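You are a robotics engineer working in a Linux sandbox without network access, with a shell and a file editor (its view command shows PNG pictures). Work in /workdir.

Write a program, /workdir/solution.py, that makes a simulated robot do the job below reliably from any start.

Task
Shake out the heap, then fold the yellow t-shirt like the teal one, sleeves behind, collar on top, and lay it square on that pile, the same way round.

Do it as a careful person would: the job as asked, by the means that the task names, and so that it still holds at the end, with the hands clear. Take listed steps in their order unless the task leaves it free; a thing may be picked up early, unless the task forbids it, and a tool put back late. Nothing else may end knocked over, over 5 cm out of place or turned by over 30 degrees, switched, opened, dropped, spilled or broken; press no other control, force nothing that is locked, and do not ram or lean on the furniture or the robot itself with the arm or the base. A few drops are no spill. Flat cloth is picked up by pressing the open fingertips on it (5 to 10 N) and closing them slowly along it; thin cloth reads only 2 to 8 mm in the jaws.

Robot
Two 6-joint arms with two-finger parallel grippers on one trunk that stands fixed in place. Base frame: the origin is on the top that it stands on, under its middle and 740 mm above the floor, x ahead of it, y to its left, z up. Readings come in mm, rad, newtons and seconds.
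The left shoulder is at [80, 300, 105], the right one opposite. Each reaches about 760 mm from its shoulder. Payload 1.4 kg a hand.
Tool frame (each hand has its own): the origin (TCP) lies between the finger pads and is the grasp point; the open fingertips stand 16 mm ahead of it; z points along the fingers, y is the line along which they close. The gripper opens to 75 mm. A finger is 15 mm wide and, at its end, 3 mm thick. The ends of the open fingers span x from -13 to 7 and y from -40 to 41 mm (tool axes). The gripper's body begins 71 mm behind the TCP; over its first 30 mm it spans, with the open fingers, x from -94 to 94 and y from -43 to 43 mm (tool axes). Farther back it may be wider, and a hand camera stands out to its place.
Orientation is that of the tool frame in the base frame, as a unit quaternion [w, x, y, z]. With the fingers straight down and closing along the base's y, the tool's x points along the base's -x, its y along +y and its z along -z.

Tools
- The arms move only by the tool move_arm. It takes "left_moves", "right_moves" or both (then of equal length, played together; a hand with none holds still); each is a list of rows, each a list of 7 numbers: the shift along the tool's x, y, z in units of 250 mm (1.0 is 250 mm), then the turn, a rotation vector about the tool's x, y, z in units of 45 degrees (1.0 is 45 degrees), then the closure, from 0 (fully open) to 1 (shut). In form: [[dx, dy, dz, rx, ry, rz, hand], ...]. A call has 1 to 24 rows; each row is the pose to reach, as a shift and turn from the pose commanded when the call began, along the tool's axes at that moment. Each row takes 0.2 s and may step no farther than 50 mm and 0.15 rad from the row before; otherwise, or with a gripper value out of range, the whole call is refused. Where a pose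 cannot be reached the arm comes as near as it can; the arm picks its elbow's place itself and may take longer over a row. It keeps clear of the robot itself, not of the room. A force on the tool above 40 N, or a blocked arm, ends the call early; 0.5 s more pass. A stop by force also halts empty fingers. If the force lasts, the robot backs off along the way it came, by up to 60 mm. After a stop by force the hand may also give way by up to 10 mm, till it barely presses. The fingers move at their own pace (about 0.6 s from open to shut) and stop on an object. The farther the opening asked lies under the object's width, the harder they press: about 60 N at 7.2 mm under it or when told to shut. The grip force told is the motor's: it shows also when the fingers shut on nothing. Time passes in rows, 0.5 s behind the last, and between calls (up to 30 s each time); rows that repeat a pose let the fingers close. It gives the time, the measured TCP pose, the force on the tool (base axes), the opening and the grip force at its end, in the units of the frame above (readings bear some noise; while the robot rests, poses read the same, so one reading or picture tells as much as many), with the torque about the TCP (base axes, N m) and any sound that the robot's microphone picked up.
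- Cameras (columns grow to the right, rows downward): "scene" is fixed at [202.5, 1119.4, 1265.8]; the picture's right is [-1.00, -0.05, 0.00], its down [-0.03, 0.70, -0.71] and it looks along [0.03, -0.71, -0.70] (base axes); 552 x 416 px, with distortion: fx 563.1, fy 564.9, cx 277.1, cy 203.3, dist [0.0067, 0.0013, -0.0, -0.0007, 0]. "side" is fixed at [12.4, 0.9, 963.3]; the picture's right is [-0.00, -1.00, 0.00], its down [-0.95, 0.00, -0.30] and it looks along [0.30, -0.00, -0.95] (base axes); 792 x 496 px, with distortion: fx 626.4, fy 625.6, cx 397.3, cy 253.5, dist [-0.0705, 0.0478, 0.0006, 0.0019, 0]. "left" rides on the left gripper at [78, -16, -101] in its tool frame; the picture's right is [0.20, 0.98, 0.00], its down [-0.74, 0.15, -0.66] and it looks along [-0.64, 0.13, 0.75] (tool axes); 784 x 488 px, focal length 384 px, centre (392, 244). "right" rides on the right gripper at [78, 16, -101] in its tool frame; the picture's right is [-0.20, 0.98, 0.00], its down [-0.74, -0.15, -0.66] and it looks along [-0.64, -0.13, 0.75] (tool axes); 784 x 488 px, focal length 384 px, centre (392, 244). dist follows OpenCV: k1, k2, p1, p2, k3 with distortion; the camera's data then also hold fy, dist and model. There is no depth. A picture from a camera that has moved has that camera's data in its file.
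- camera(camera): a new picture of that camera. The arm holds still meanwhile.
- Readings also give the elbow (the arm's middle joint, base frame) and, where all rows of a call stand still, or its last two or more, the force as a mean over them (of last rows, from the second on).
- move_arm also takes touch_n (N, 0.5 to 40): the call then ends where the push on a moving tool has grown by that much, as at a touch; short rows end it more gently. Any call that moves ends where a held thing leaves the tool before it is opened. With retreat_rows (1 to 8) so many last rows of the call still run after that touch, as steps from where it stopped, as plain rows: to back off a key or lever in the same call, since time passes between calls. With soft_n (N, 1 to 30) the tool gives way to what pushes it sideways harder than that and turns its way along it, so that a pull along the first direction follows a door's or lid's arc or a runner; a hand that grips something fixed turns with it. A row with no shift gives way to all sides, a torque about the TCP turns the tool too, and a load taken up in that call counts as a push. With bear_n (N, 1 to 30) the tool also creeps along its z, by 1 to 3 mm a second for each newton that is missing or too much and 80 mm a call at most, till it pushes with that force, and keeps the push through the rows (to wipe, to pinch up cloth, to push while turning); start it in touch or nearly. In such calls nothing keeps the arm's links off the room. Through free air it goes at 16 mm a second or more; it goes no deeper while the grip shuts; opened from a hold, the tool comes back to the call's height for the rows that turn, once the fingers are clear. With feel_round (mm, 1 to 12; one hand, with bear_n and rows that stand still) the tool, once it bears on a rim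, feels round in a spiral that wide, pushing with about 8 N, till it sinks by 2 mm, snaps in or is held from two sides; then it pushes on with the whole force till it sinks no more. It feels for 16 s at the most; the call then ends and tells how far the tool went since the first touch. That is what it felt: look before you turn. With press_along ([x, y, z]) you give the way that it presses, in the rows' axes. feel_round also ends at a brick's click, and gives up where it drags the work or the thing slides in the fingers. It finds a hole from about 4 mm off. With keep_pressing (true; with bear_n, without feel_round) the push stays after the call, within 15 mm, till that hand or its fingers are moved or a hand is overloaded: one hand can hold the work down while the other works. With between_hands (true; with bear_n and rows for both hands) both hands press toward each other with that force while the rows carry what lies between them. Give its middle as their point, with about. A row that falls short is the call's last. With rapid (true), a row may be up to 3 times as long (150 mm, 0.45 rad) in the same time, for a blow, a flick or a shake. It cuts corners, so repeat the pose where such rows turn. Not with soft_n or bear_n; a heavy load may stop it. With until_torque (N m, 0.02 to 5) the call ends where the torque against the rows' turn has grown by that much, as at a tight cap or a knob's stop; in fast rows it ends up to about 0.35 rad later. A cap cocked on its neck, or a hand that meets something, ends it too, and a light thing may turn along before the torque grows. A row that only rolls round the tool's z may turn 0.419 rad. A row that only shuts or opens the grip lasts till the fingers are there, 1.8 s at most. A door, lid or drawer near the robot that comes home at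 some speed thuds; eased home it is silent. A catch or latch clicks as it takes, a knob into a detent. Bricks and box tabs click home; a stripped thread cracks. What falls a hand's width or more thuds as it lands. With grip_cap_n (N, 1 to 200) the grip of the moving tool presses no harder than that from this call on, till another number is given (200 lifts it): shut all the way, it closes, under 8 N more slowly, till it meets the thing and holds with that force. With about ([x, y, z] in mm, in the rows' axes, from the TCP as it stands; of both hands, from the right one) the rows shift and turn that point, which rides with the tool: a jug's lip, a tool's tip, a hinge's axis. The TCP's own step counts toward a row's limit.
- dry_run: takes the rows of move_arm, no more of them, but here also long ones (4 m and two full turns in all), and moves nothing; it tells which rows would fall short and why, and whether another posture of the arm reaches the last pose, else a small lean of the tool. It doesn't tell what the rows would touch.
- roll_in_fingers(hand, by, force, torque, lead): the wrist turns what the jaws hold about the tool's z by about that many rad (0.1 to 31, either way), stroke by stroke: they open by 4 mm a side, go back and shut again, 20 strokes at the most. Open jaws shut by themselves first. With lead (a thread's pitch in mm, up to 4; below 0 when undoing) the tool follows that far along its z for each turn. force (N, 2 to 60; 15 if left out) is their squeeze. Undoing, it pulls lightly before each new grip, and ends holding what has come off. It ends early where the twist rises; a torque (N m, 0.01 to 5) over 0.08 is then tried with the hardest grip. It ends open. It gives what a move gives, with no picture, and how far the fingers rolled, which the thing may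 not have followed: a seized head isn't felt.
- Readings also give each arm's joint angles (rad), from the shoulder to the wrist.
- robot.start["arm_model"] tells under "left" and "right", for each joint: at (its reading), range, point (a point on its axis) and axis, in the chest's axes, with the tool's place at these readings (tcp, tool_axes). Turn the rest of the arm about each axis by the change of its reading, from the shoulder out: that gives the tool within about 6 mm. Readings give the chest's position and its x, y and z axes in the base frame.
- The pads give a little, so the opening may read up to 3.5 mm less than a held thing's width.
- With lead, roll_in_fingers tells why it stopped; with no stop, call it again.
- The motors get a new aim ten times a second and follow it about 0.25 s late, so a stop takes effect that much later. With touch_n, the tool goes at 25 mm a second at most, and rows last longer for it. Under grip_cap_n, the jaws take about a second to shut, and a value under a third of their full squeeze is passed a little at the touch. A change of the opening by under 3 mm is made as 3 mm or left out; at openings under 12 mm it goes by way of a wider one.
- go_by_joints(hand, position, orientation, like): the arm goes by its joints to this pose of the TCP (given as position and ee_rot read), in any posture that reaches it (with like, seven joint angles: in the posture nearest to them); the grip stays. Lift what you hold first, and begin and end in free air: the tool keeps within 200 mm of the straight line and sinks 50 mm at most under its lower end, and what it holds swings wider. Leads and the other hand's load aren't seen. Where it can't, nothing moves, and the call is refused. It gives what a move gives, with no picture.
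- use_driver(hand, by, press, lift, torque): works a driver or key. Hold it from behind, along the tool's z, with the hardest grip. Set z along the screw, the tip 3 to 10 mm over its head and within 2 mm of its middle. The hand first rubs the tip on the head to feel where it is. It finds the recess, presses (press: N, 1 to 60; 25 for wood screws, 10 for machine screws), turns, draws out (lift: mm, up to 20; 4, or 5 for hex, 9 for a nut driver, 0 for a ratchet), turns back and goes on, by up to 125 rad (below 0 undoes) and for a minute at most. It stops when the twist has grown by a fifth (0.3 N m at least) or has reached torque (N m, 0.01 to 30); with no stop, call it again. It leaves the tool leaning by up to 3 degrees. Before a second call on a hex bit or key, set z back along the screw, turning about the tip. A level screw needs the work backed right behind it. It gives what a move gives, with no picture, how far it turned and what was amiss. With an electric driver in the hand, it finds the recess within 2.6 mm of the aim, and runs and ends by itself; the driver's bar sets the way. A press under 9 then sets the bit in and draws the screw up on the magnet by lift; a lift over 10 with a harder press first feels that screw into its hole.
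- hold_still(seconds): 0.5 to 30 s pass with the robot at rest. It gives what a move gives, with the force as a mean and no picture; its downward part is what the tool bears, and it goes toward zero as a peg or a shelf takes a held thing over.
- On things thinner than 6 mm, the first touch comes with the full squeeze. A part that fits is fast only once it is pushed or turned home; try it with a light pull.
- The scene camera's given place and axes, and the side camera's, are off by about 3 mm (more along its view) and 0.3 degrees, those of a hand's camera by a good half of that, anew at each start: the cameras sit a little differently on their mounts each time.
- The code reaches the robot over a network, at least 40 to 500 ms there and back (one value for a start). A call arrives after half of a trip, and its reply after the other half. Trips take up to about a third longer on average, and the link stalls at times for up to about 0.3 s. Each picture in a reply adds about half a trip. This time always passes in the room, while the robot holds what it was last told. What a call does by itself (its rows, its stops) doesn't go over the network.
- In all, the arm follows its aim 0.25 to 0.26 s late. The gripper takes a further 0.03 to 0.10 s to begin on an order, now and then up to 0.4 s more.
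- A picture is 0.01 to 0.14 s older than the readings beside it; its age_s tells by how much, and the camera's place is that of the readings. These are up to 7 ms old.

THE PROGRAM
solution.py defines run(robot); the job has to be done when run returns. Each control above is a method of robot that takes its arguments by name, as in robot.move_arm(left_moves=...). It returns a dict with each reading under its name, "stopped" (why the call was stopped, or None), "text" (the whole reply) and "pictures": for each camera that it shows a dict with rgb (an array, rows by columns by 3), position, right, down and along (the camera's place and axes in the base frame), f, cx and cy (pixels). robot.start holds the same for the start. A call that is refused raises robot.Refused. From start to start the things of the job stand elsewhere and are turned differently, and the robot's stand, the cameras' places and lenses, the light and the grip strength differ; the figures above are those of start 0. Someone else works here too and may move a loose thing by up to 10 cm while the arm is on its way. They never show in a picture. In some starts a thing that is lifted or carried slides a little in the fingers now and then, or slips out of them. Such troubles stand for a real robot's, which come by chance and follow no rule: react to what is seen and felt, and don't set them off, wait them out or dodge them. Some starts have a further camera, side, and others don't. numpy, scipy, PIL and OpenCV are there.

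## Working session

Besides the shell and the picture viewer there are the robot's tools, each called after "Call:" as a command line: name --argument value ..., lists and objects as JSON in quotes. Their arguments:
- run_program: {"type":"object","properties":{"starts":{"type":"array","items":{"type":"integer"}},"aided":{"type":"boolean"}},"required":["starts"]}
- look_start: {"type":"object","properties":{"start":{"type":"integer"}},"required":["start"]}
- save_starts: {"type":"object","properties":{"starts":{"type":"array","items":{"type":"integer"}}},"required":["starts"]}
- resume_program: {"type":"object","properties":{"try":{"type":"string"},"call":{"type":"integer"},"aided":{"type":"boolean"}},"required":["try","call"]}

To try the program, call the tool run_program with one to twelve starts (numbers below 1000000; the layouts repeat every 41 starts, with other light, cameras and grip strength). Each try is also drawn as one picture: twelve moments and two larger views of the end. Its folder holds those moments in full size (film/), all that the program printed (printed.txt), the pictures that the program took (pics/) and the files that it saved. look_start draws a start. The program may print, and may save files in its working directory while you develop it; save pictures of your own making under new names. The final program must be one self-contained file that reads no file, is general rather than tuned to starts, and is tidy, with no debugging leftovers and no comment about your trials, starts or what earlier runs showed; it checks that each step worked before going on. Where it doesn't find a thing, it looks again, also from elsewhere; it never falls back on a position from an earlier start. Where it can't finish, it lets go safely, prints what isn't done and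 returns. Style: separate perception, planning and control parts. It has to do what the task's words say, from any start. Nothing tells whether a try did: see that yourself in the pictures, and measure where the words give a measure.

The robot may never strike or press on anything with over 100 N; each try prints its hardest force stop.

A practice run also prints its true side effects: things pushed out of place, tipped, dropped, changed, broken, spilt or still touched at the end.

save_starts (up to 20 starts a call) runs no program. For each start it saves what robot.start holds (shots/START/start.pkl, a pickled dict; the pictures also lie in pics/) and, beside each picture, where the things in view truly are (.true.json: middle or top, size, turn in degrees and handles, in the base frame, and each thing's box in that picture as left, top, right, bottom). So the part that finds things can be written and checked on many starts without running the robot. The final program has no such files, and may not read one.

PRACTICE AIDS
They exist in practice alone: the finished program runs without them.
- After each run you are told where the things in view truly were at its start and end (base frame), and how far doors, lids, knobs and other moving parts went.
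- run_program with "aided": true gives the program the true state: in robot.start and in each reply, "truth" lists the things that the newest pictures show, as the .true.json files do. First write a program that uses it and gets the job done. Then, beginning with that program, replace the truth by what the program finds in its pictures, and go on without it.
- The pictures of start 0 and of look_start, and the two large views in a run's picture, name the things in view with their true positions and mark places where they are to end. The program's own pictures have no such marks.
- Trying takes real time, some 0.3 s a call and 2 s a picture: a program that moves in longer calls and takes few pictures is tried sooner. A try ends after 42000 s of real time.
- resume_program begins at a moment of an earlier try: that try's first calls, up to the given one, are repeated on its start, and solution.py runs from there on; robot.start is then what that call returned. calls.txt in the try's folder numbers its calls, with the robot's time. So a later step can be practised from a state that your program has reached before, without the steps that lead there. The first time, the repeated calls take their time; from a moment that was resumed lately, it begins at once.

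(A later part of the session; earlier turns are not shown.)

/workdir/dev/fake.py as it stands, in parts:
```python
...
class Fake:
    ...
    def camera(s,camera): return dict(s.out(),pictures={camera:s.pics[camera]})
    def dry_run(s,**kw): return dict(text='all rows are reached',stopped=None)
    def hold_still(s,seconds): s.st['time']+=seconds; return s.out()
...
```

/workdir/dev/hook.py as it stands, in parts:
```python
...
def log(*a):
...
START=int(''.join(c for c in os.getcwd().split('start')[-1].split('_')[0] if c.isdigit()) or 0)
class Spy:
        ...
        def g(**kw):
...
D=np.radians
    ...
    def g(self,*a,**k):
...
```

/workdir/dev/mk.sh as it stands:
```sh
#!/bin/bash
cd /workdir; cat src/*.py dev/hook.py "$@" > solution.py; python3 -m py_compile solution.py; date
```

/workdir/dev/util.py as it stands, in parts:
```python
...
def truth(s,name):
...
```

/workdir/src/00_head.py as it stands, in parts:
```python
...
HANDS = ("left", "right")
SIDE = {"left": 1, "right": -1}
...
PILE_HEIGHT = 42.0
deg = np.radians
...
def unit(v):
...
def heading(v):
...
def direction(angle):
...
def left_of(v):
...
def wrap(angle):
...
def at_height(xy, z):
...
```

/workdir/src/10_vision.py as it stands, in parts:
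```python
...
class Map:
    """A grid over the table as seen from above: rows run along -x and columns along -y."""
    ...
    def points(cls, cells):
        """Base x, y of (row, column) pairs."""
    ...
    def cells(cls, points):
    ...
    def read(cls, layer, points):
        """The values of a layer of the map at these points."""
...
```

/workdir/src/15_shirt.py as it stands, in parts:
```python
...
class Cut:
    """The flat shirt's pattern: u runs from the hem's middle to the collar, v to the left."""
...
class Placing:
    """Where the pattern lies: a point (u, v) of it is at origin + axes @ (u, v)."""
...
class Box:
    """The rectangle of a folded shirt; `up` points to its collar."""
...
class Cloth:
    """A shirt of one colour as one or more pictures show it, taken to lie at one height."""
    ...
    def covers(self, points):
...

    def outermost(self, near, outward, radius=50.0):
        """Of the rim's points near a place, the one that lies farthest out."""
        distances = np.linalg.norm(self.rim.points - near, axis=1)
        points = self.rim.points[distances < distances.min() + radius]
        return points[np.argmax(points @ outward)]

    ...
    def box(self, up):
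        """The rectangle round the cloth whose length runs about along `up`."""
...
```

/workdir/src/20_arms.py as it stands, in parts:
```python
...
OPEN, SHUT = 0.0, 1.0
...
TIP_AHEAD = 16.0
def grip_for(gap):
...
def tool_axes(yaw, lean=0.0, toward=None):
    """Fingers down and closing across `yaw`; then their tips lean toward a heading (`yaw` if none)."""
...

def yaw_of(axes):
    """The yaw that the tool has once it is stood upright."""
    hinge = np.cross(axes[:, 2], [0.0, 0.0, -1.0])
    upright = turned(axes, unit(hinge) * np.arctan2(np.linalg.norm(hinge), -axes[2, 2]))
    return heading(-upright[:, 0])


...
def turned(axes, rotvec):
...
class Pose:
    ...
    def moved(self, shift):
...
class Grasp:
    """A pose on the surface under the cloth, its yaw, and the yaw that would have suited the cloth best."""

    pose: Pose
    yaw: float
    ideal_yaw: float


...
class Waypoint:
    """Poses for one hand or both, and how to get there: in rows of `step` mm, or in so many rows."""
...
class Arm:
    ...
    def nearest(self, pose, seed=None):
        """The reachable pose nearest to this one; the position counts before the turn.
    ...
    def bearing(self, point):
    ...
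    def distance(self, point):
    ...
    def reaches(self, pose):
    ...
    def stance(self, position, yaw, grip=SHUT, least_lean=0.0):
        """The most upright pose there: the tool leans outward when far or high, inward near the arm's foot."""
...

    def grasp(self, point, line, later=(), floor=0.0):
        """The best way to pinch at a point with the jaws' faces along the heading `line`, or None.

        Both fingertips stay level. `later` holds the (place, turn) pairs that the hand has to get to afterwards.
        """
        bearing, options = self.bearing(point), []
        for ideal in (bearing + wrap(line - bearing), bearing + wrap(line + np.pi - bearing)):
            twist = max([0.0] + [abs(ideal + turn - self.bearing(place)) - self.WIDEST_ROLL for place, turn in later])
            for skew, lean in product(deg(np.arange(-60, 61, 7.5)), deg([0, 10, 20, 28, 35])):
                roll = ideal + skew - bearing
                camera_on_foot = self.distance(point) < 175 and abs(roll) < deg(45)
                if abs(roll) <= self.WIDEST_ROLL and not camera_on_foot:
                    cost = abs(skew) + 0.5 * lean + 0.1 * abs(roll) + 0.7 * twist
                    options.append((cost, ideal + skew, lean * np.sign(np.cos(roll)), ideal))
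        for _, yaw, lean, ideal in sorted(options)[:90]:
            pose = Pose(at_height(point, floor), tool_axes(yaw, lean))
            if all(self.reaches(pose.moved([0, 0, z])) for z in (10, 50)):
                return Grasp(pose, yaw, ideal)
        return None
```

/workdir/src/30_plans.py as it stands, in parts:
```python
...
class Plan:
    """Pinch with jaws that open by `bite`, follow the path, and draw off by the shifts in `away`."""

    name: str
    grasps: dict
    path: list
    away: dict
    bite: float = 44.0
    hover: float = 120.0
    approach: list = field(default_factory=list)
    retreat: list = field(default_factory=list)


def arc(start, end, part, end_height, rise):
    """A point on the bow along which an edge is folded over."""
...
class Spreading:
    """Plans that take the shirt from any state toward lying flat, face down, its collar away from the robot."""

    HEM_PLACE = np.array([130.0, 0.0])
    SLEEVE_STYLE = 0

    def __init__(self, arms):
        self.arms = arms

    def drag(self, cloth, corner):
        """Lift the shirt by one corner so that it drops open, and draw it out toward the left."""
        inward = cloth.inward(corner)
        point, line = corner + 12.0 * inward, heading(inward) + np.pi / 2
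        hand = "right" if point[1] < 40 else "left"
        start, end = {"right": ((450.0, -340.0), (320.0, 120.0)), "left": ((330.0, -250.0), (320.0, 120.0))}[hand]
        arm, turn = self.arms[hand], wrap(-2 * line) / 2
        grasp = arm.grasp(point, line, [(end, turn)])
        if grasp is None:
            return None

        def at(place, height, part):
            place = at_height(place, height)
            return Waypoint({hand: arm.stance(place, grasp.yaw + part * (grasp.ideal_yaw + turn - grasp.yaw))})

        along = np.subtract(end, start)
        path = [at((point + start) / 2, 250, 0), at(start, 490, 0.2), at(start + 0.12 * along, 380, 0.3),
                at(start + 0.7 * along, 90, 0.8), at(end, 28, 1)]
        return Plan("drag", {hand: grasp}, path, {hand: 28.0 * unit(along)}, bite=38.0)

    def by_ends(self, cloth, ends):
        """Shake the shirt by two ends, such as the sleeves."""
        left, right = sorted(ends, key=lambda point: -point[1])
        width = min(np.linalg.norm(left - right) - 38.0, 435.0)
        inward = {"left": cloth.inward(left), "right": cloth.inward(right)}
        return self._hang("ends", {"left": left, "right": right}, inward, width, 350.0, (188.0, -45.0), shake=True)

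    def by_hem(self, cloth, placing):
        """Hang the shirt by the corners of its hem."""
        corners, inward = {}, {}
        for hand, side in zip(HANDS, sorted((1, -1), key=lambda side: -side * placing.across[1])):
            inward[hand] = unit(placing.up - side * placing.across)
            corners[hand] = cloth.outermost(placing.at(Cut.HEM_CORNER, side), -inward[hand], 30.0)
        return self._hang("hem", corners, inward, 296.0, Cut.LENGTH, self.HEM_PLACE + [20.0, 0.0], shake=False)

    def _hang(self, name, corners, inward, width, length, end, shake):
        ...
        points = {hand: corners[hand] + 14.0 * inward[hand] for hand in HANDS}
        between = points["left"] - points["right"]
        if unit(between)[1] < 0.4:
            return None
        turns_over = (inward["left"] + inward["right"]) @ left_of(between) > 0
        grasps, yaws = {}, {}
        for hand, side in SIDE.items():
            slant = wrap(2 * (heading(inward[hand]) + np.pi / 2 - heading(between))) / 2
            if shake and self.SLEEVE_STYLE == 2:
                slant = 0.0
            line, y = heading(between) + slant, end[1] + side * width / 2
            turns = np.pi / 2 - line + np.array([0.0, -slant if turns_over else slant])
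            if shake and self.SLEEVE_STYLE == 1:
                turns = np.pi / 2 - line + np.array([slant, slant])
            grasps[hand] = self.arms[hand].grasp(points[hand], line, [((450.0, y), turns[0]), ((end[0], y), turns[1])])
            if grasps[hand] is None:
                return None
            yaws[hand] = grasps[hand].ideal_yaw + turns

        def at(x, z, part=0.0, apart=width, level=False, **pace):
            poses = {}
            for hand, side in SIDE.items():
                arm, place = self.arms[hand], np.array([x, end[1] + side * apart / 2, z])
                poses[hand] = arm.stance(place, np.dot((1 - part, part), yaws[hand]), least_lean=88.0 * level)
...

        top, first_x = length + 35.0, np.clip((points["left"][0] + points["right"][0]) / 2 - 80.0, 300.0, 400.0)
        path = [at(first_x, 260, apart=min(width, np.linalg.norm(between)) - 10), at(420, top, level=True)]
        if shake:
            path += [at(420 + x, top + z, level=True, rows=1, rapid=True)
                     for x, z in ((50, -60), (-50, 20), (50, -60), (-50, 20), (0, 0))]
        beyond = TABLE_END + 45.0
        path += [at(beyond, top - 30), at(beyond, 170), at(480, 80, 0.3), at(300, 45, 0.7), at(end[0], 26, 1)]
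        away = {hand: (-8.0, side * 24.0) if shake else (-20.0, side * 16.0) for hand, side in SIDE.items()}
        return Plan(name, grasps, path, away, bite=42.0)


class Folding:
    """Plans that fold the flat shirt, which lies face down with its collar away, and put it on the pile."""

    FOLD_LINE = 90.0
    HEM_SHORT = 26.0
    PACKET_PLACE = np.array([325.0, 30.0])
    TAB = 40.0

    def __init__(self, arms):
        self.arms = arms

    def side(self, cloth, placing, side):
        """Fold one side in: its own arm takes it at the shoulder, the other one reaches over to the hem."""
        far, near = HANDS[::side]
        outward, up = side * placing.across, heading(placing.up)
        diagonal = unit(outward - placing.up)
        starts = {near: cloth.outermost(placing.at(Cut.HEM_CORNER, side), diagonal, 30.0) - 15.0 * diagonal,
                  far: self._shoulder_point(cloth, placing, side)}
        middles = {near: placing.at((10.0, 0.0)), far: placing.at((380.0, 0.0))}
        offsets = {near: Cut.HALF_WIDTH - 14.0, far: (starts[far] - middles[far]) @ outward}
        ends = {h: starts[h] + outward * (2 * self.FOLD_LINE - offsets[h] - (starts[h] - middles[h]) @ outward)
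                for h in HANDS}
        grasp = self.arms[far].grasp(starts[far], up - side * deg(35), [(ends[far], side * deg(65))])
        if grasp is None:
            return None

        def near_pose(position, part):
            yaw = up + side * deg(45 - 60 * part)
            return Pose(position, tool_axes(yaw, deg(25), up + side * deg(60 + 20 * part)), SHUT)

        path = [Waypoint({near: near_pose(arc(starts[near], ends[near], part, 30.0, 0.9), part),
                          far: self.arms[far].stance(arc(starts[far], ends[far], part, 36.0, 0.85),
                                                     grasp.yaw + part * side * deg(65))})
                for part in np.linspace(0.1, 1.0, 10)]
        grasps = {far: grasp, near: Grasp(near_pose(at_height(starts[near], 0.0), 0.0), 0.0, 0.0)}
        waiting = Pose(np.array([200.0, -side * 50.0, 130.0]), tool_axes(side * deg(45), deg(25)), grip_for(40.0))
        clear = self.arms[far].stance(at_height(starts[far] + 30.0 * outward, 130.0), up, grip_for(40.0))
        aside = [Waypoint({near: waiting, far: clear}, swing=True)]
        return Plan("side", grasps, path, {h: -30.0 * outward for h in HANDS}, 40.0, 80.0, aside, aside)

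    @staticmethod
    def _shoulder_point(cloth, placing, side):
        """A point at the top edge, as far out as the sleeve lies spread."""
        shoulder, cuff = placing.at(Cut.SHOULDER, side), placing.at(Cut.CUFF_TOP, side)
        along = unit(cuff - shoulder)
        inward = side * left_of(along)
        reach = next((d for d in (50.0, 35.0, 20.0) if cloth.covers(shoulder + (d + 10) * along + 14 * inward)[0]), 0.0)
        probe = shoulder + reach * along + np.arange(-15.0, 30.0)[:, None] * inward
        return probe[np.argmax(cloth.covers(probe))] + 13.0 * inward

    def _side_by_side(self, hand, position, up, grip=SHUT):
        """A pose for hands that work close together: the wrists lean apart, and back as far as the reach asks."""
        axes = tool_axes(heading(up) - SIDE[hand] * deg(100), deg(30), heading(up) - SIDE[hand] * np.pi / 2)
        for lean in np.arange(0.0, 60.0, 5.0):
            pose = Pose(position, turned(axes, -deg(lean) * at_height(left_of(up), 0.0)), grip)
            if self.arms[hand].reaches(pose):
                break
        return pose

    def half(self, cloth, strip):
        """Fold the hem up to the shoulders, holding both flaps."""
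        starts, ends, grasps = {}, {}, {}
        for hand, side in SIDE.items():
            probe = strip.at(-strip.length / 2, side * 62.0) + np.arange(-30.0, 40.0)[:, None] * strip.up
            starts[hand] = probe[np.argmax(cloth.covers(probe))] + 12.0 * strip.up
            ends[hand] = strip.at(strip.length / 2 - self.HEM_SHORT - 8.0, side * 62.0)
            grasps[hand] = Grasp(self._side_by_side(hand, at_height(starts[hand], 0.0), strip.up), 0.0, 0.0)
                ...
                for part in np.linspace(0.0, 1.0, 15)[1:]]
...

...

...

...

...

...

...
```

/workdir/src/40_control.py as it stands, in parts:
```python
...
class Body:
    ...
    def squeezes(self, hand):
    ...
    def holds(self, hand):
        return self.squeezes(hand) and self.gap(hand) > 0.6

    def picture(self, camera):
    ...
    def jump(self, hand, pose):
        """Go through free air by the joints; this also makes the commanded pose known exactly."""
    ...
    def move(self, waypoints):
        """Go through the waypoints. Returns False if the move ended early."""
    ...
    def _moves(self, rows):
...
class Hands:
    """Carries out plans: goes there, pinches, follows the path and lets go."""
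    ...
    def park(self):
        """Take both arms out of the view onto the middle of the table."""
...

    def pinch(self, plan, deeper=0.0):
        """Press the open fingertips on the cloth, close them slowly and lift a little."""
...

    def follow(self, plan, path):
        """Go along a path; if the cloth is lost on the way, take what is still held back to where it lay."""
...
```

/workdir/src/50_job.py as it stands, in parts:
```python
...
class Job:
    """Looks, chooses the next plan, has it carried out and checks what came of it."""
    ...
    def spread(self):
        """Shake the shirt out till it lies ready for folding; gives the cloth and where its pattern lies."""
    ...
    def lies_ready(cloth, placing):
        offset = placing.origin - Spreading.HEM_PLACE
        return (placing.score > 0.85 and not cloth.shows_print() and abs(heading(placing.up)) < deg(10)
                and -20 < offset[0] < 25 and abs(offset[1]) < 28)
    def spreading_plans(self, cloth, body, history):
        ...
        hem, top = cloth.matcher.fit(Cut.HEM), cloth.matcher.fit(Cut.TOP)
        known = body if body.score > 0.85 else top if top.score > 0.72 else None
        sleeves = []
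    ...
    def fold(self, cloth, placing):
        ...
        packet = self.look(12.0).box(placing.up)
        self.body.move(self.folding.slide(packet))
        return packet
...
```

View /workdir/tmp/a.png

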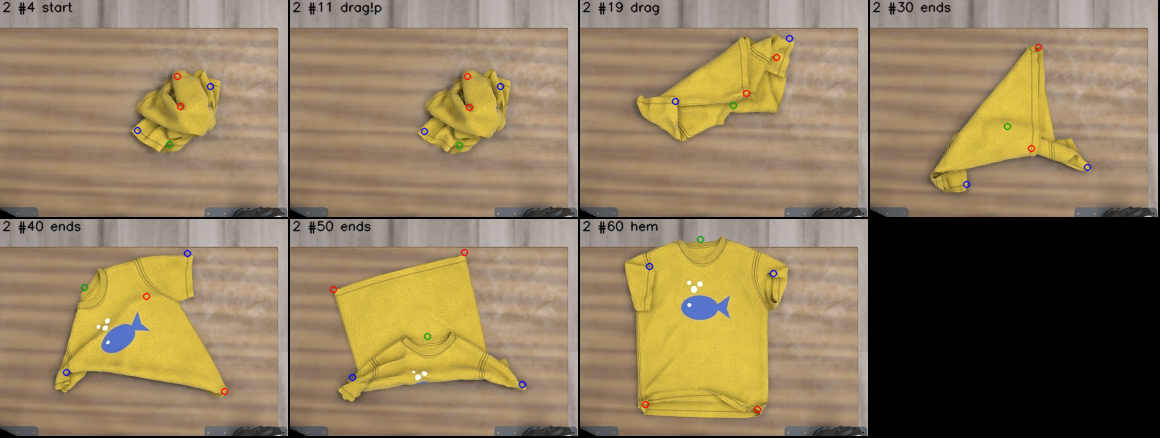

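```bash
cd /workdir && cp -r src old/src_020 && python3 - <<'E'
import re
def sub(path, old, new, count=1):
    s=open(path).read()
    assert old in s, (path, old)
    open(path,'w').write(s.replace(old,new,count))
A='src/20_arms.py'; P='src/30_plans.py'; C='src/40_control.py'; J='src/50_job.py'; S='src/15_shirt.py'
sub(A,'''def yaw_of(axes):''','''def fingertip_drop(axes, gap):
    """How far the lowest corner of the fingertips lies under the TCP."""
    return float(np.abs(axes[2, :2]) @ [8.0, gap / 2] - TIP_AHEAD * axes[2, 2])


def yaw_of(axes):''')
sub(A,'''    """A pose on the surface under the cloth, its yaw, and the yaw that would have suited the cloth best."""

    pose: Pose
    yaw: float
    ideal_yaw: float
''','''    """A pose on the surface under the cloth, the way into the cloth, the yaw, and the yaw that would suit best."""

    pose: Pose
    inward: np.ndarray
    yaw: float = 0.0
    ideal_yaw: float = 0.0
''')
sub(A,'''    def grasp(self, point, line, later=(), floor=0.0):
        """The best way to pinch at a point with the jaws' faces along the heading `line`, or None.
''','''    def grasp(self, point, inward, later=(), floor=0.0):
        """The best way to pinch at a point with jaws that close along `inward`, or None.
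''')
sub(A,'''        bearing, options = self.bearing(point), []
''','''        bearing, line, options = self.bearing(point), heading(left_of(inward)), []
''')
sub(A,"return Grasp(pose, yaw, ideal)","return Grasp(pose, inward, yaw, ideal)")
sub(S,'''    def outermost(self''','''    def edge(self, near, inward):
        """Where a line through a place near the rim enters the cloth."""
        probe = near + np.arange(-40.0, 60.0)[:, None] * inward
        return probe[np.argmax(self.covers(probe))]

    def outermost(self''')
s=open(P).read()
s=s[:s.index('class Folding:')]
s=s.replace('''    """Pinch with jaws that open by `bite`, follow the path, and draw off by the shifts in `away`."""
''','''    """Pinch with jaws that open by `bite`, follow the path, and draw off by the shifts in `away`.

    While the jaws close, the hands move into the cloth by `draw`; half the bite keeps the inner finger still.
    """
''').replace('''    bite: float = 44.0
    hover: float = 120.0
''','''    bite: float = 44.0
    draw: float = 0.0
    least_gap: float = 1.0
    hover: float = 120.0
''').replace('''    HEM_PLACE = np.array([130.0, 0.0])
    SLEEVE_STYLE = 0
''','''    HEM_PLACE = np.array([135.0, 0.0])
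''').replace('''        point, line = corner + 12.0 * inward, heading(inward) + np.pi / 2
''','''        point = corner + 15.0 * inward
''').replace('''        arm, turn = self.arms[hand], wrap(-2 * line) / 2
        grasp = arm.grasp(point, line, [(end, turn)])
''','''        arm, turn = self.arms[hand], wrap(-2 * heading(left_of(inward))) / 2
        grasp = arm.grasp(point, inward, [(end, turn)])
''').replace('''            if shake and self.SLEEVE_STYLE == 2:
                slant = 0.0
''','').replace('''            if shake and self.SLEEVE_STYLE == 1:
                turns = np.pi / 2 - line + np.array([slant, slant])
            grasps[hand] = self.arms[hand].grasp(points[hand], line, [((450.0, y), turns[0]), ((end[0], y), turns[1])])
''','''            later = [((450.0, y), turns[0]), ((end[0], y), turns[1])]
            grasps[hand] = self.arms[hand].grasp(points[hand], inward[hand], later)
''').replace("(188.0, -45.0)","(192.0, -38.0)").replace("(-8.0, side * 24.0)","(0.0, side * 24.0)").replace("self.HEM_PLACE + [20.0, 0.0]","self.HEM_PLACE + [24.0, 0.0]")
s+='''class Folding:
    """Plans that fold the flat shirt, which lies face down with its collar away, and put it on the pile."""

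    FOLD_LINE = 91.0
    SLACK = {"near": 22.0, "far": 38.0}
    HEM_SHORT = 26.0
    CARRY_BITE, CARRY_INSET, CARRY_TILT = 64.0, 26.0, 8.0

    def __init__(self, arms):
        self.arms = arms

    def side(self, cloth, placing, side, fold_line=FOLD_LINE):
        """Fold one side in: its own arm takes it at the shoulder, the other one reaches over to the hem."""
        far, near = HANDS[::side]
        bite, outward, up = 36.0, side * placing.across, heading(placing.up)
        slants = {near: side * deg(15), far: -side * deg(35)}
        inward = {h: direction(up + slants[h] - side * np.pi / 2) for h in HANDS}
        hem = cloth.edge(placing.at((0.0, Cut.HALF_WIDTH - 25.0), side), placing.up)
        edges = {near: cloth.edge(hem + 25.0 * outward + 16.0 * placing.up, inward[near]),
                 far: self._sleeve_edge(cloth, placing, side)}
        grasps, starts, ends = {}, {}, {}
        for hand, role, u in ((near, "near", 10.0), (far, "far", 350.0)):
            starts[hand] = edges[hand] + (bite - 2.0) * inward[hand]
            flap = (starts[hand] - placing.at((u, 0.0))) @ outward - fold_line
            ends[hand] = starts[hand] - (2 * flap - self.SLACK[role]) * outward
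            grasps[hand] = self.arms[hand].grasp(starts[hand] - bite / 2 * inward[hand], inward[hand],
                                                 [(ends[hand], -2 * slants[hand])])
        if None in grasps.values():
            return None
        path = [Waypoint({h: self.arms[h].stance(arc(starts[h], ends[h], part, 32.0, 0.8),
                                                 grasps[h].ideal_yaw + (1 - part) * (grasps[h].yaw - grasps[h].ideal_yaw)
                                                 - 2 * part * slants[h]) for h in HANDS})
                for part in np.linspace(0.1, 1.0, 10)]
        waiting = Pose(np.array([200.0, side * 20.0, 120.0]), tool_axes(side * deg(10), deg(15), side * deg(60)))
        clear = self.arms[far].stance(at_height(starts[far] + 30.0 * outward, 130.0), up)
        aside = [Waypoint({near: waiting, far: replace(clear, grip=OPEN)}, swing=True)]
        return Plan("side", grasps, path, {h: -28.0 * outward for h in HANDS}, bite, bite / 2, hover=75.0,
                    approach=aside, retreat=aside)

    @staticmethod
    def _sleeve_edge(cloth, placing, side):
        """A point of the top edge, as far out as the sleeve lies spread."""
        shoulder, cuff = placing.at(Cut.SHOULDER, side), placing.at(Cut.CUFF_TOP, side)
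        along = unit(cuff - shoulder)
        inward = side * left_of(along)
        reach = next((d for d in (75.0, 60.0, 45.0, 30.0) if cloth.covers(shoulder + (d + 8) * along + 14 * inward)[0]), 0)
        return cloth.edge(shoulder + reach * along, inward)

    def _side_by_side(self, hand, position, up, grip=SHUT):
        """A pose for hands that work close together: the wrists lean apart, and back as far as the reach asks."""
        axes = tool_axes(heading(up) - SIDE[hand] * deg(105), deg(30), heading(up) - SIDE[hand] * np.pi / 2)
        for lean in np.arange(0.0, 60.0, 5.0):
            pose = Pose(position, turned(axes, -deg(lean) * at_height(left_of(up), 0.0)), grip)
            if self.arms[hand].reaches(pose):
                break
        return pose

    def half(self, cloth, strip):
        """Fold the hem up to the shoulders, holding both flaps."""
        bite, starts, ends, grasps = 42.0, {}, {}, {}
        for hand, side in SIDE.items():
            across = side * max(strip.width / 2 - 22.0, 58.0)
            hem = cloth.edge(strip.at(-strip.length / 2, across), strip.up)
            point = hem + max(18.0, 128.0 - hem[0]) * strip.up
            grasps[hand] = Grasp(self._side_by_side(hand, at_height(point, 0.0), strip.up), strip.up)
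            starts[hand] = point + bite / 2 * strip.up
            ends[hand] = strip.at(strip.length / 2 - self.HEM_SHORT - np.linalg.norm(starts[hand] - hem), across)
        path = [Waypoint({h: self._side_by_side(h, arc(starts[h], ends[h], part, 42.0, 0.62), strip.up) for h in HANDS})
                for part in np.linspace(0.0, 1.0, 15)[1:]]
        above = [Waypoint({h: self._side_by_side(h, at_height(strip.at(x, SIDE[h] * 110.0), 130.0), strip.up, 0.5)
                           for h in HANDS}, swing=True) for x in (-strip.length / 2 + 60.0, strip.length / 2 - 80.0)]
        return Plan("half", grasps, path, {h: 30.0 * strip.up for h in HANDS}, bite, bite / 2, hover=80.0,
                    approach=above[:1], retreat=above[1:])

    def slide(self, packet, pile):
        """Waypoints that press on the folded shirt and slide it to where the left hand can take its collar end."""
        def at(box, across, height, **pace):
            return Waypoint({h: self._side_by_side(h, at_height(box.at(50.0 - box.length / 2, side * across), height),
                                                   box.up) for h, side in SIDE.items()}, **pace)

        goal = replace(packet, middle=np.array([272.0, 35.0]), up=direction(deg(-10)))
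        return [at(packet, 100, 120, swing=True), at(packet, 64, 50), at(packet, 64, 18, rows=2),
                at(goal, 64, 18, step=25.0), at(goal, 64, 60), at(goal, 100, 120)]

    def _hanging_length(self, packet):
        return packet.length - self.CARRY_INSET - self.CARRY_BITE / 2

    def lift(self, packet, floor=0.0):
        """Take the folded shirt by its collar end and lift it till it hangs clear of the pile's height.

        The hand tilts so that the outer finger gets under all layers.
        """
        arm, length = self.arms["left"], self._hanging_length(packet)
        point = packet.at(packet.length / 2 - self.CARRY_INSET)
        yaw = heading(packet.up) + np.pi / 2
        yaw = min(yaw, arm.bearing(point) + arm.WIDEST_ROLL)
        pose = Pose(at_height(point, floor), tool_axes(yaw, deg(self.CARRY_TILT), yaw + np.pi / 2))
        foot, tip = packet.at(-packet.length / 2), floor + TIP_AHEAD + 10.0
        places = [at_height(foot + (length + 10.0) * np.cos(angle) * packet.up, tip + length * np.sin(angle))
                  for angle in deg([20, 45, 70])] + [at_height(foot + 60.0 * packet.up, self._clear_height(packet))]
        path = [Waypoint({"left": arm.stance(place, yaw)}, step=30.0) for place in places]
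        grasp = Grasp(pose, -packet.up, yaw, heading(packet.up) + np.pi / 2)
        return Plan("lift", {"left": grasp}, path, {"left": (0.0, 0.0)}, self.CARRY_BITE, hover=90.0)

    def _clear_height(self, packet):
        return PILE_HEIGHT + self._hanging_length(packet) + TIP_AHEAD + 60.0

    def lay(self, lift, packet, pile):
        """Waypoints that set the hanging fold on the pile's closed end and lay the shirt down, collar on top."""
        arm, length = self.arms["left"], self._hanging_length(packet)
        yaw = lift.grasps["left"].yaw + wrap(heading(-pile.up) - heading(packet.up))
        foot, tip = pile.at(-packet.length / 2), PILE_HEIGHT + TIP_AHEAD

        def at(along, height, **pace):
            return Waypoint({"left": arm.stance(at_height(foot + along * pile.up, height), yaw)}, **pace)

        clear = self._clear_height(packet)
        return [at(0, clear, step=32.0, swing=True), at(0, clear, rows=3), at(4, tip + length + 12, step=16.0),
                at(0.25 * length, tip + 0.95 * length, step=18.0), at(0.72 * length, tip + 0.55 * length, step=22.0),
                at(length + 6.0, tip + 22, step=16.0)]
'''
open(P,'w').write(s)
s=open(C).read()
a=s.index('    def pinch(self, plan, deeper=0.0):'); b=s.index('    def follow(self')
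s=s[:a]+'''    def pinch(self, plan):
        """Pinch the cloth; a hand that gets too little of it tries again, harder and farther in."""
        empty = list(plan.grasps)
        for attempt in range(3):
            if not self.body.move(self._pinch_way(plan, empty, attempt)):
                return False
            empty = [hand for hand in plan.grasps if self.body.gap(hand) < plan.least_gap]
            if not empty:
                return True
        return False

    def _pinch_way(self, plan, hands, attempt):
        """Press the open fingertips on the cloth, close them slowly and lift a little."""
        def at(height, closed, drawn, rows=1):
            gap, poses = plan.bite * (1 - closed), {}
            for hand in hands:
                pose, inward = plan.grasps[hand].pose, plan.grasps[hand].inward
                depth = 3.0 + 0.028 * self.body.arms[hand].distance(pose.position) + 4.0 * attempt
                shift = at_height((7.0 * attempt + drawn * plan.draw) * inward, fingertip_drop(pose.axes, gap) - depth)
                poses[hand] = replace(pose.moved(shift + [0, 0, height]), grip=grip_for(gap))
            return Waypoint(poses, rows=rows)

        return [at(34, 0, 0, 2), at(34, 0, 0, 1 if attempt else 0), at(0, 0, 0, 2), at(-2, 0, 0.15), at(0, 0.3, 0.45),
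                at(-2, 0.6, 0.8), at(0, 1, 1), at(0, 1, 1), at(3, 1, 1), at(7, 1, 1), at(25, 1, 1)]

'''+s[b:]
s=s.replace("return self.squeezes(hand) and self.gap(hand) > 0.6","return self.pose[hand].grip == SHUT and self.gap(hand) > 0.6")
open(C,'w').write(s)
sub(J,"placing.score > 0.85 and not","placing.score > 0.8 and not")
sub(J,"known = body if body.score > 0.85","known = body if body.score > 0.8")
sub(J,"self.folding.slide(packet))","self.folding.slide(packet, None))")
E
sed -i 's/at(34, 0, 0, 2), at(34, 0, 0, 1 if attempt else 0), at(0, 0, 0, 2)/at(34, 0, 0, 3), at(0, 0, 0, 2)/' src/40_control.py
cat > dev/v1.py <<'E'
Job.ATTEMPTS=1; Job.SPREADING_STEPS=9
_S=[1,8,24,26,13,15,23,36,2,17,35,25]
_i=_S.index(START) if START in _S else 0
Folding.SLACK=[{"near":14.,"far":28.},{"near":26.,"far":42.}][_i%2]
Folding.CARRY_INSET,Folding.CARRY_TILT=[(37.,0.),(26.,8.),(26.,16.)][_i%3]
log('VARIANT',Folding.SLACK,Folding.CARRY_INSET,Folding.CARRY_TILT)
_follow=Hands.follow
def _f(self,plan,path):
    ok=_follow(self,plan,path)
    if plan.name=='lift' and path is plan.path:
        self.body.picture('scene')
        T=self.body.robot.truth
        if T and T['neck'][2]<100:
            log('COLLAR DROPPED'); self.body.move(plan.path[::-1][1:]); return False
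    return ok
Hands.follow=_f
E
sed -i 's/gap {out\[h+.\_finger_gap.\]} F/gap {out[h+"_finger_gap"]}\/{out[h+"_finger_force"]:.0f} F/' dev/hook.py; grep -n "finger_gap" dev/hook.py | cut -c1-400; dev/mk.sh dev/v1.py; sed -n 1,12p dev/show.py
```

```text
26:                log(f"#{s.n} t={out['time']} real {time.time()-t:.0f} {name} n={len(kw.get(hs[0]+'_moves',[])) if hs else 0}",*[f"| {h[0]} {np.round(out[h+'_position']).astype(int).tolist()} gap {out[h+"_finger_gap"]}/{out[h+"_finger_force"]:.0f} F {np.round(out[h+'_ft_force']).astype(int).tolist()}" for h in hs],out['stopped'] or '',*[l for l in out['text'].split('\n') if (':' not in l[:60] an
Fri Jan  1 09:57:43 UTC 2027
import sys,re,os; sys.path.insert(0,'/workdir/dev')
from util import *
def looks(run,cam='side'):
    """pictures of a camera with the truth logged beside each"""
    fs=[f for f in sorted(glob.glob(f'{run}/pics/*_{cam}.png')) if not os.path.basename(f).startswith('000')]
    T=[]
    for l in open(f'{run}/log.txt'):
        m=re.match(rf'#(\d+) .*cam {cam} open=(\S+) top=(\S+) own=(.*) neck=(.*)',l)
        if m: T.append(dict(n=int(m[1]),open=eval(m[2]),top=eval(m[3]),own=eval(m[4]),neck=eval(m[5])))
    return list(zip(fs[len(fs)-len(T):],T))
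def draw(f,T,xr=(90,560),yr=(-400,250),res=1.7,label=''):
    im=ortho(loadpic(f),z=5,xr=xr,yr=yr,res=res).copy()
```

```bash
cd /workdir && sed -i "s/{out\[h+\"_finger_gap\"\]}\/{out\[h+\"_finger_force\"\]:.0f}/{out[h+'_finger_gap']}\/{out[h+'_finger_force']:.0f}/" dev/hook.py && python3 - <<'E'
import sys; sys.path.insert(0,'/workdir/dev')
from util import *
P=[]
for s in range(41):
    t=truth(s,'teal'); P.append((s,round(t['centre'][0]),round(t['centre'][1]),round(t['yaw']-90)))
print(P)
open('/workdir/dev/piles.py','w').write('PILES='+repr(P)+'\n')
E
cat > dev/e12.py <<'E'
import re
def fake_cloth(poly):
    c=Cloth.__new__(Cloth); m=np.zeros(Map.SHAPE,np.uint8); cv2.fillPoly(m,[np.round(Map.cells(poly))[:,::-1].astype(np.int32)],1)
    c.mask=m>0; c.seen=np.ones(Map.SHAPE,bool); c.points=Map.points(np.argwhere(c.mask)); return c
def dry(b,way):
    rows=[]; now=dict(b.pose)
    hs=[h for h in HANDS if any(h in w.poses for w in way)]
    for w in way:
        now={h:b.arms[h].nearest(w.poses.get(h,now[h]))[1] for h in hs}; rows.append(now)
    t=b.robot._r.dry_run(**b._moves(rows[:24]))['text']
    m=re.search(r'(left|right) hand would fall short: row ([\d, ]+) \(row \d+: (.*?); short by ([\d.]+)',t)
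    bad=[h[0]+str(i+1) for i,w in enumerate(way) for h,p in w.poses.items() if b.arms[h].nearest(p)[2][0]>2 or b.arms[h].nearest(p)[2][1]>0.06]
    return (f"{m[1][0]}{m[2].replace(' ','')}{'A' if 'other' in m[3] else 'B' if 'body' in m[3] else 'R'}{float(m[4]):.0f}" if m else 'ok')+('*'+bad[0] if bad else '')
def whole(H,plan):
    p=H._pinch_way(plan,list(plan.grasps),0)
    above=Waypoint({h:g.pose.moved([0,0,plan.hover]) for h,g in plan.grasps.items()})
    last=plan.path[-1].poses
    rel=[Waypoint({h:last[h].moved(at_height(np.asarray(plan.away[h]),z)) for h in last}) for z in (4,75)]
    return [above,p[2],p[5],p[-1]]+plan.path[1::2]+rel+plan.retreat
def exact(b,way):
    b.move(way)
    for h in HANDS: b.jump(h,b.pose[h])
def rot(a): return np.array([direction(D(a)),left_of(direction(D(a)))]).T
def _do(job):
    b,H,F=job.body,job.hands,job.folding
    for s in (1,-1):
        H.park(); first=True
        for x in (120,135,150):
            out=[]
            for y,a in ((0,0),(20,0),(40,0),(-25,0),(0,6),(0,-6)):
                p=Placing(np.array([x,s*y*1.]),rot(a)); c=fake_cloth(p.at(Cut.WHOLE.points)); plan=F.side(c,p,s)
                if plan is None: out.append('None'); continue
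                if first: exact(b,plan.approach); first=False
                out.append(dry(b,whole(H,plan)))
            log('side',s,x,*out)
    H.park(); first=True
    for x in (100,120,140):
        out=[]
        for y,a,w in ((0,0,185),(15,0,185),(30,0,185),(-15,0,185),(0,6,185),(0,0,205),(0,0,165)):
            st=Box(np.array([x,y])+218*direction(D(a)),direction(D(a)),436,w)
            c=fake_cloth(np.array([st.at(u*218,v*w/2) for u,v in ((1,1),(1,-1),(-1,-1),(-1,1))])); plan=F.half(c,st)
            if first: exact(b,plan.approach); first=False
            out.append(dry(b,whole(H,plan)))
        log('half',x,*out)
    first=True; out=[]
    for x,y,a in ((440,0,0),(455,20,6),(425,-20,-6)):
        way=F.slide(Box(np.array([x,y*1.]),direction(D(a)),220,185),None)
        if first: exact(b,way[:1]); first=False
        out.append(dry(b,way))
    log('slide',*out)
    H.park(); first=True
    for tilt in (0,8,16):
        F.CARRY_TILT=tilt; out=[]
        for x,y,a in ((290,25,-10),(275,35,-10),(305,15,-10),(290,25,0),(290,25,-20)):
            pk=Box(np.array([x,y*1.]),direction(D(a)),220,185); plan=F.lift(pk)
            if first: exact(b,[Waypoint({'left':Pose(np.array([370.,30,150]),plan.grasps['left'].pose.axes)},swing=True)]); first=False
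            p=H._pinch_way(plan,['left'],0)
            out.append(dry(b,[Waypoint({'left':plan.grasps['left'].pose.moved([0,0,plan.hover])}),p[0],p[2],p[5],p[-1]]+plan.path))
        log('lift',tilt,*out)
    pk=Box(np.array([290,25.]),direction(D(-10)),220,185); plan=F.lift(pk)
    exact(b,[Waypoint({'left':b.arms['left'].stance(np.array([400.,400,280]),D(90))},swing=True)])
    out=[]
    for s,x,y,a in PILES:
        pile=Box(np.array([x,y*1.]),-direction(D(a)),229,189); way=F.lay(plan,pk,pile); last=way[-1].poses['left']
        way+=[Waypoint({'left':last.moved(at_height(30*pile.up,z))}) for z in (4,75)]
        want=plan.grasps['left'].yaw+D(a+10)
        out.append(f"{s}:{dry(b,way)}/{np.degrees(wrap(yaw_of(last.axes)-want)):.0f}/{np.degrees(np.arccos(-way[0].poses['left'].axes[2,2])):.0f}")
    log('lay',*out)
Job.do=_do
E
dev/mk.sh dev/piles.py dev/e12.py && sed -i "s/def dry_run(s,\*\*kw): return dict(text='all rows are reached',stopped=None)/def dry_run(s,**kw): return dict(text='all rows are reached',stopped=None)/" dev/fake.py && python3 dev/fake.py 8 | grep -v "^#"
```

```text
[(0, 245, 495, 4), (1, 330, 400, -24), (2, 244, 514, 5), (3, 259, 434, 6), (4, 299, 368, -8), (5, 216, 504, 3), (6, 324, 461, -2), (7, 287, 424, 22), (8, 300, 417, -22), (9, 284, 352, 29), (10, 326, 460, 27), (11, 283, 356, 18), (12, 285, 349, 19), (13, 322, 374, 31), (14, 189, 538, -14), (15, 267, 451, 12), (16, 340, 322, -20), (17, 213, 540, -20), (18, 220, 561, -11), (19, 216, 532, 22), (20, 245, 505, -20), (21, 287, 423, -19), (22, 337, 322, 27), (23, 244, 570, -20), (24, 284, 406, -25), (25, 260, 313, 7), (26, 335, 362, 11), (27, 333, 407, 26), (28, 349, 468, 15), (29, 224, 482, 13), (30, 324, 399, -17), (31, 351, 460, -1), (32, 277, 357, 6), (33, 205, 565, 3), (34, 230, 536, -17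), (35, 215, 517, -13), (36, 297, 417, 22), (37, 203, 531, 14), (38, 344, 441, 19), (39, 287, 433, 10), (40, 229, 481, -8)]
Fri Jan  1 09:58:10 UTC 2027
The yellow t-shirt lies folded on the pile.
side 1 120 ok*l11 ok*l11 ok*l11 ok*l11 ok*l11 ok*l10
side 1 135 ok*l11 ok*l10 ok*l11 ok*l10 ok*l11 ok*l11
side 1 150 ok*l11 ok*l11 ok*l1 ok*l11 ok*l10 ok*l11
side -1 120 ok*r11 ok*r11 ok*r11 ok*r11 ok*r10 ok*r11
side -1 135 ok*r11 ok*r10 ok*l1 ok*r1 ok*r11 ok*r11
side -1 150 ok*r11 ok*r11 ok*r1 ok*r11 ok*r11 ok*r10
half 100 ok ok ok ok ok ok ok
half 120 ok ok ok*r13 ok ok*r13 ok ok
half 140 ok*l13 ok*l13 ok*l13 ok*l13 ok*r12 ok*l13 ok*l13
slide ok ok ok
lift 0 ok ok ok ok ok
lift 8 ok ok ok*l1 ok ok
lift 16 ok*l1 ok*l1 ok*l1 ok*l1 ok*l1
lay 0:ok/0/30 1:ok/0/30 2:ok/0/30 3:ok/0/25 4:ok/0/25 5:ok/0/25 6:ok/0/30 7:ok/-0/25 8:ok/0/30 9:ok*l8/0/25 10:ok/-0/30 11:ok*l8/-0/25 12:ok*l8/0/25 13:ok/0/25 14:ok/0/30 15:ok/0/25 16:ok/0/30 17:ok/0/30 18:ok/0/30 19:ok/-0/30 20:ok/0/30 21:ok/0/25 22:ok/0/25 23:ok/0/30 24:ok/0/25 25:ok*l8/0/25 26:ok/0/25 27:ok/0/25 28:ok/0/30 29:ok/0/25 30:ok/0/30 31:ok/0/30 32:ok*l8/0/25 33:ok/0/30 34:ok/0/30 35:ok/0/30 36:ok/-0/25 37:ok/0/30 38:ok/0/30 39:ok/0/25 40:ok/0/25
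```

Call:
run_program --starts '[8]' --aided true

```text
start 8: the program ran to its end; ended at 117 s after 142 calls; force stops 0; side effects: none; picture: runs/021_start8/film.png
truly, at the start (base frame, mm): yellow t-shirt middle [333.0, -221.0, 32.0], its own corners (two of the hem, then the upper outer ends) [[254.0, -225.0, 1.0], [326.0, -216.0, 1.0], [382.0, -319.0, 1.0], [278.0, -144.0, 1.0]], the middle of its top edge [417.0, -243.0, 5.0], 20% lying open; folded teal t-shirt middle [300.0, 417.0, 31.0], turned 68.0 degrees; folded red t-shirt middle [301.0, 409.0, 10.0], turned 66.0 degrees
truly, at the end (base frame, mm): yellow t-shirt middle [333.0, -221.0, 32.0], its own corners (two of the hem, then the upper outer ends) [[254.0, -225.0, 1.0], [326.0, -216.0, 1.0], [382.0, -319.0, 1.0], [278.0, -144.0, 1.0]], the middle of its top edge [417.0, -243.0, 5.0], 20% lying open; folded teal t-shirt middle [300.0, 417.0, 31.0], turned 68.0 degrees; folded red t-shirt middle [301.0, 409.0, 10.0], turned 66.0 degrees
The yellow t-shirt lies folded on the pile.
```

```bash
cd /workdir && grep -v "^#" runs/021_start8/log.txt; grep "reach\|stop" runs/021_start8/log.txt | cut -c1-300
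```

```text
side 1 120 l1A16*l11 l1A16*l11 l3,4A12*l11 l1,5A8*l11 l1,2,4,7A15*l11 l1,5A30*l10
side 1 135 l1A16*l11 l2A63*l10 ok*l11 l1,5,6,7,8A8*l10 l2,8A67*l11 l1A30*l11
side 1 150 l1,5A18*l11 l2,3,4A40*l11 l3,4A15*l1 l1,5,8A9*l11 l2A67*l10 l1A33*l11
side -1 120 l1,11A44*r11 l1,11,12A51*r11 l1,2A47*r11 l1,4,5,11A34*r11 l1A48*r10 l1,2A34*r11
side -1 135 l1,11A44*r11 l1,2,3,4A45*r10 l1,2A49*l1 l11A19*r1 l1A46*r11 l1,2,11A36*r11
side -1 150 l1,4,5,11,12A40*r11 l1,2A44*r11 l1,2,3A41*r1 l1,4,5,11A33*r11 l1A45*r11 l1,2,3,4,11A35*r10
half 100 ok ok ok ok ok ok ok
half 120 ok ok ok*r13 ok ok*r13 ok ok
half 140 ok*l13 ok*l13 ok*l13 ok*l13 ok*r12 ok*l13 ok*l13
slide ok ok ok
lift 0 ok ok ok ok ok
lift 8 ok ok ok*l1 ok ok
lift 16 ok*l1 ok*l1 ok*l1 ok*l1 ok*l1
lay 0:ok/0/30 1:ok/0/30 2:ok/0/30 3:ok/0/25 4:ok/0/25 5:ok/0/25 6:ok/0/30 7:ok/-0/25 8:ok/0/30 9:ok*l8/0/25 10:ok/-0/30 11:ok*l8/-0/25 12:ok*l8/0/25 13:ok/0/25 14:ok/0/30 15:ok/0/25 16:ok/0/30 17:ok/0/30 18:ok/0/30 19:ok/-0/30 20:ok/0/30 21:ok/0/25 22:ok/0/25 23:ok/0/30 24:ok/0/25 25:ok*l8/0/25 26:ok/0/25 27:ok/0/25 28:ok/0/30 29:ok/0/25 30:ok/0/30 31:ok/0/30 32:ok*l8/0/25 33:ok/0/30 34:ok/0/30 35:ok/0/30 36:ok/-0/25 37:ok/0/30 38:ok/0/30 39:ok/0/25 40:ok/0/25
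```

```bash
cd /workdir && python3 - <<'E'
P='src/30_plans.py'
s=open(P).read()
a=s.index("        far, near = HANDS[::side]\n"); b=s.index("    @staticmethod\n    def _sleeve_edge")
s=s[:a]+'''        far, near = HANDS[::side]
        bite, outward, up = 38.0, side * placing.across, heading(placing.up)
        inward = {near: direction(up - side * deg(42)), far: direction(up - side * deg(125))}
        edges = {near: cloth.outermost(placing.at(Cut.HEM_CORNER, side), -inward[near], 30.0),
                 far: self._sleeve_edge(cloth, placing, side)}
        starts, ends = {}, {}
        for hand, role, u in ((near, "near", 25.0), (far, "far", 350.0)):
            starts[hand] = edges[hand] + (bite - 2.0) * inward[hand]
            flap = (starts[hand] - placing.at((u, 0.0))) @ outward - fold_line
            ends[hand] = starts[hand] - (2 * flap - self.SLACK[role]) * outward
        points = {h: starts[h] - bite / 2 * inward[h] for h in HANDS}
        grasp = self.arms[far].grasp(points[far], inward[far], [(ends[far], side * deg(65))])
        if grasp is None:
            return None

        def near_pose(position, part):
            """The wrist leans back, away from the other arm."""
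            return Pose(position, tool_axes(up + side * deg(48 - 68 * part), deg(28), up + side * deg(46 + 34 * part)), SHUT)

        path = [Waypoint({near: near_pose(arc(starts[near], ends[near], part, 32.0, 0.8), part),
                          far: self.arms[far].stance(arc(starts[far], ends[far], part, 34.0, 0.8),
                                                     grasp.yaw + part * side * deg(65))})
                for part in np.linspace(0.1, 1.0, 10)]
        grasps = {far: grasp, near: Grasp(near_pose(at_height(points[near], 0.0), 0.0), inward[near])}
        waiting = Pose(np.array([200.0, -side * 50.0, 130.0]), tool_axes(side * deg(45), deg(25)), grip_for(40.0))
        clear = self.arms[far].stance(at_height(starts[far] + 50.0 * outward, 130.0), up, grip_for(40.0))
        aside = [Waypoint({near: waiting, far: clear}, swing=True)]
        return Plan("side", grasps, path, {h: -28.0 * outward for h in HANDS}, bite, bite / 2, hover=70.0,
                    approach=aside, retreat=aside)

'''+s[b:]
open(P,'w').write(s)
s=open('dev/e12.py').read()
s=s.replace("    H.park(); first=True\n    for x in (100,120,140):","    if ONLY=='side': return\n    H.park(); first=True\n    for x in (100,120,140):")
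open('dev/e12.py','w').write("ONLY='side'\n"+s)
E
dev/mk.sh dev/piles.py dev/e12.py && python3 dev/fake.py 8 | grep -v "^#"
```

```text
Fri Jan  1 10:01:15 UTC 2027
The yellow t-shirt lies folded on the pile.
side 1 120 ok*l10 ok*l11 ok*l11 ok*l11 ok*l11 ok*l10
side 1 135 ok*l11 ok*l11 ok*l11 ok*l1 ok*l11 ok*l11
side 1 150 ok*l11 ok*l11 ok*l11 ok*l11 ok*l10 ok*l11
side -1 120 ok*r10 ok*r11 ok*r11 ok*r11 ok*r11 ok*r11
side -1 135 ok*r11 ok*r11 ok*r11 ok*r1 ok*r11 ok*r11
side -1 150 ok*r11 ok*r11 ok*r11 ok*r11 ok*r11 ok*r10
```

Call:
run_program --starts '[8]' --aided true

```text
start 8: the program ran to its end; ended at 40 s after 46 calls; force stops 0; side effects: none; picture: runs/022_start8/film.png
truly, at the start (base frame, mm): yellow t-shirt middle [333.0, -221.0, 32.0], its own corners (two of the hem, then the upper outer ends) [[254.0, -225.0, 1.0], [326.0, -216.0, 1.0], [382.0, -319.0, 1.0], [278.0, -144.0, 1.0]], the middle of its top edge [417.0, -243.0, 5.0], 20% lying open; folded teal t-shirt middle [300.0, 417.0, 31.0], turned 68.0 degrees; folded red t-shirt middle [301.0, 409.0, 10.0], turned 66.0 degrees
truly, at the end (base frame, mm): yellow t-shirt middle [333.0, -221.0, 32.0], its own corners (two of the hem, then the upper outer ends) [[254.0, -225.0, 1.0], [326.0, -216.0, 1.0], [382.0, -319.0, 1.0], [278.0, -144.0, 1.0]], the middle of its top edge [417.0, -243.0, 5.0], 20% lying open; folded red t-shirt middle [301.0, 409.0, 10.0], turned 66.0 degrees; folded teal t-shirt middle [300.0, 417.0, 31.0], turned 68.0 degrees
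The yellow t-shirt lies folded on the pile.
```

```bash
cd /workdir && grep -v "^#" runs/022_start8/log.txt; grep "reach\|stop" runs/022_start8/log.txt | cut -c1-300
```

```text
side 1 120 ok*l10 ok*l11 l2A47*l11 r2,3B6*l11 r3B15*l11 ok*l10
side 1 135 ok*l11 ok*l11 l3A10*l11 ok*l1 ok*l11 ok*l11
side 1 150 ok*l11 ok*l11 l2,3A60*l11 ok*l11 ok*l10 ok*l11
side -1 120 ok*r10 ok*r11 l1,2A17*r11 l2,3B6*r11 ok*r11 ok*r11
side -1 135 ok*r11 ok*r11 l1,2,3A20*r11 ok*r1 ok*r11 ok*r11
side -1 150 ok*r11 ok*r11 l1,2,3A21*r11 ok*r11 ok*r11 ok*r10
```

```bash
cd /workdir && dev/mk.sh dev/v1.py && NOPRINT=1 python3 dev/fake.py 26 020 44 | grep -v "^#" | cut -c1-200
```

```text
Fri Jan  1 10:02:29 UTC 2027
Not done: the yellow t-shirt is folded but not on the pile (the attempts are used up).
VARIANT {'near': 26.0, 'far': 42.0} 37.0 0.0
LOOK
fit BODY 0.95 [118.8, 5.3] 2
PLAN side True {'left': ([464.0, 200.0], -33, 0), 'right': ([130.0, 139.0], 50, 28)}
pinch True [4, 4]
follow True [4, 4]
LOOK
PLAN side True {'right': ([481.0, -174.0], 36, 0), 'left': ([142.0, -132.0], -47, 28)}
pinch True [4, 4]
follow True [4, 4]
LOOK
box mid [331.0, 14.0] up 0 L 429 W 348 over 32
PLAN half True {'left': ([128.0, 166.0], -105, 30), 'right': ([145.0, -138.0], 105, 30)}
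pinch True [4, 4]
follow True [4, 4]
LOOK
box mid [330.0, 17.0] up 0 L 425 W 338 over 38
LOOK
box mid [330.0, 17.0] up 0 L 425 W 338 over 38
fit FOLDED 0.73 [639.4, 439.6] -166
pile mid [331.0, 364.0] up -166 L 229 W 189 over 0
PLAN lift True {'left': ([505.0, 18.0], 80, 0)}
pinch True [4]
follow True [4]
COLLAR DROPPED
box mid [316.0, 18.0] up -179 L 401 W 325 over 36
```

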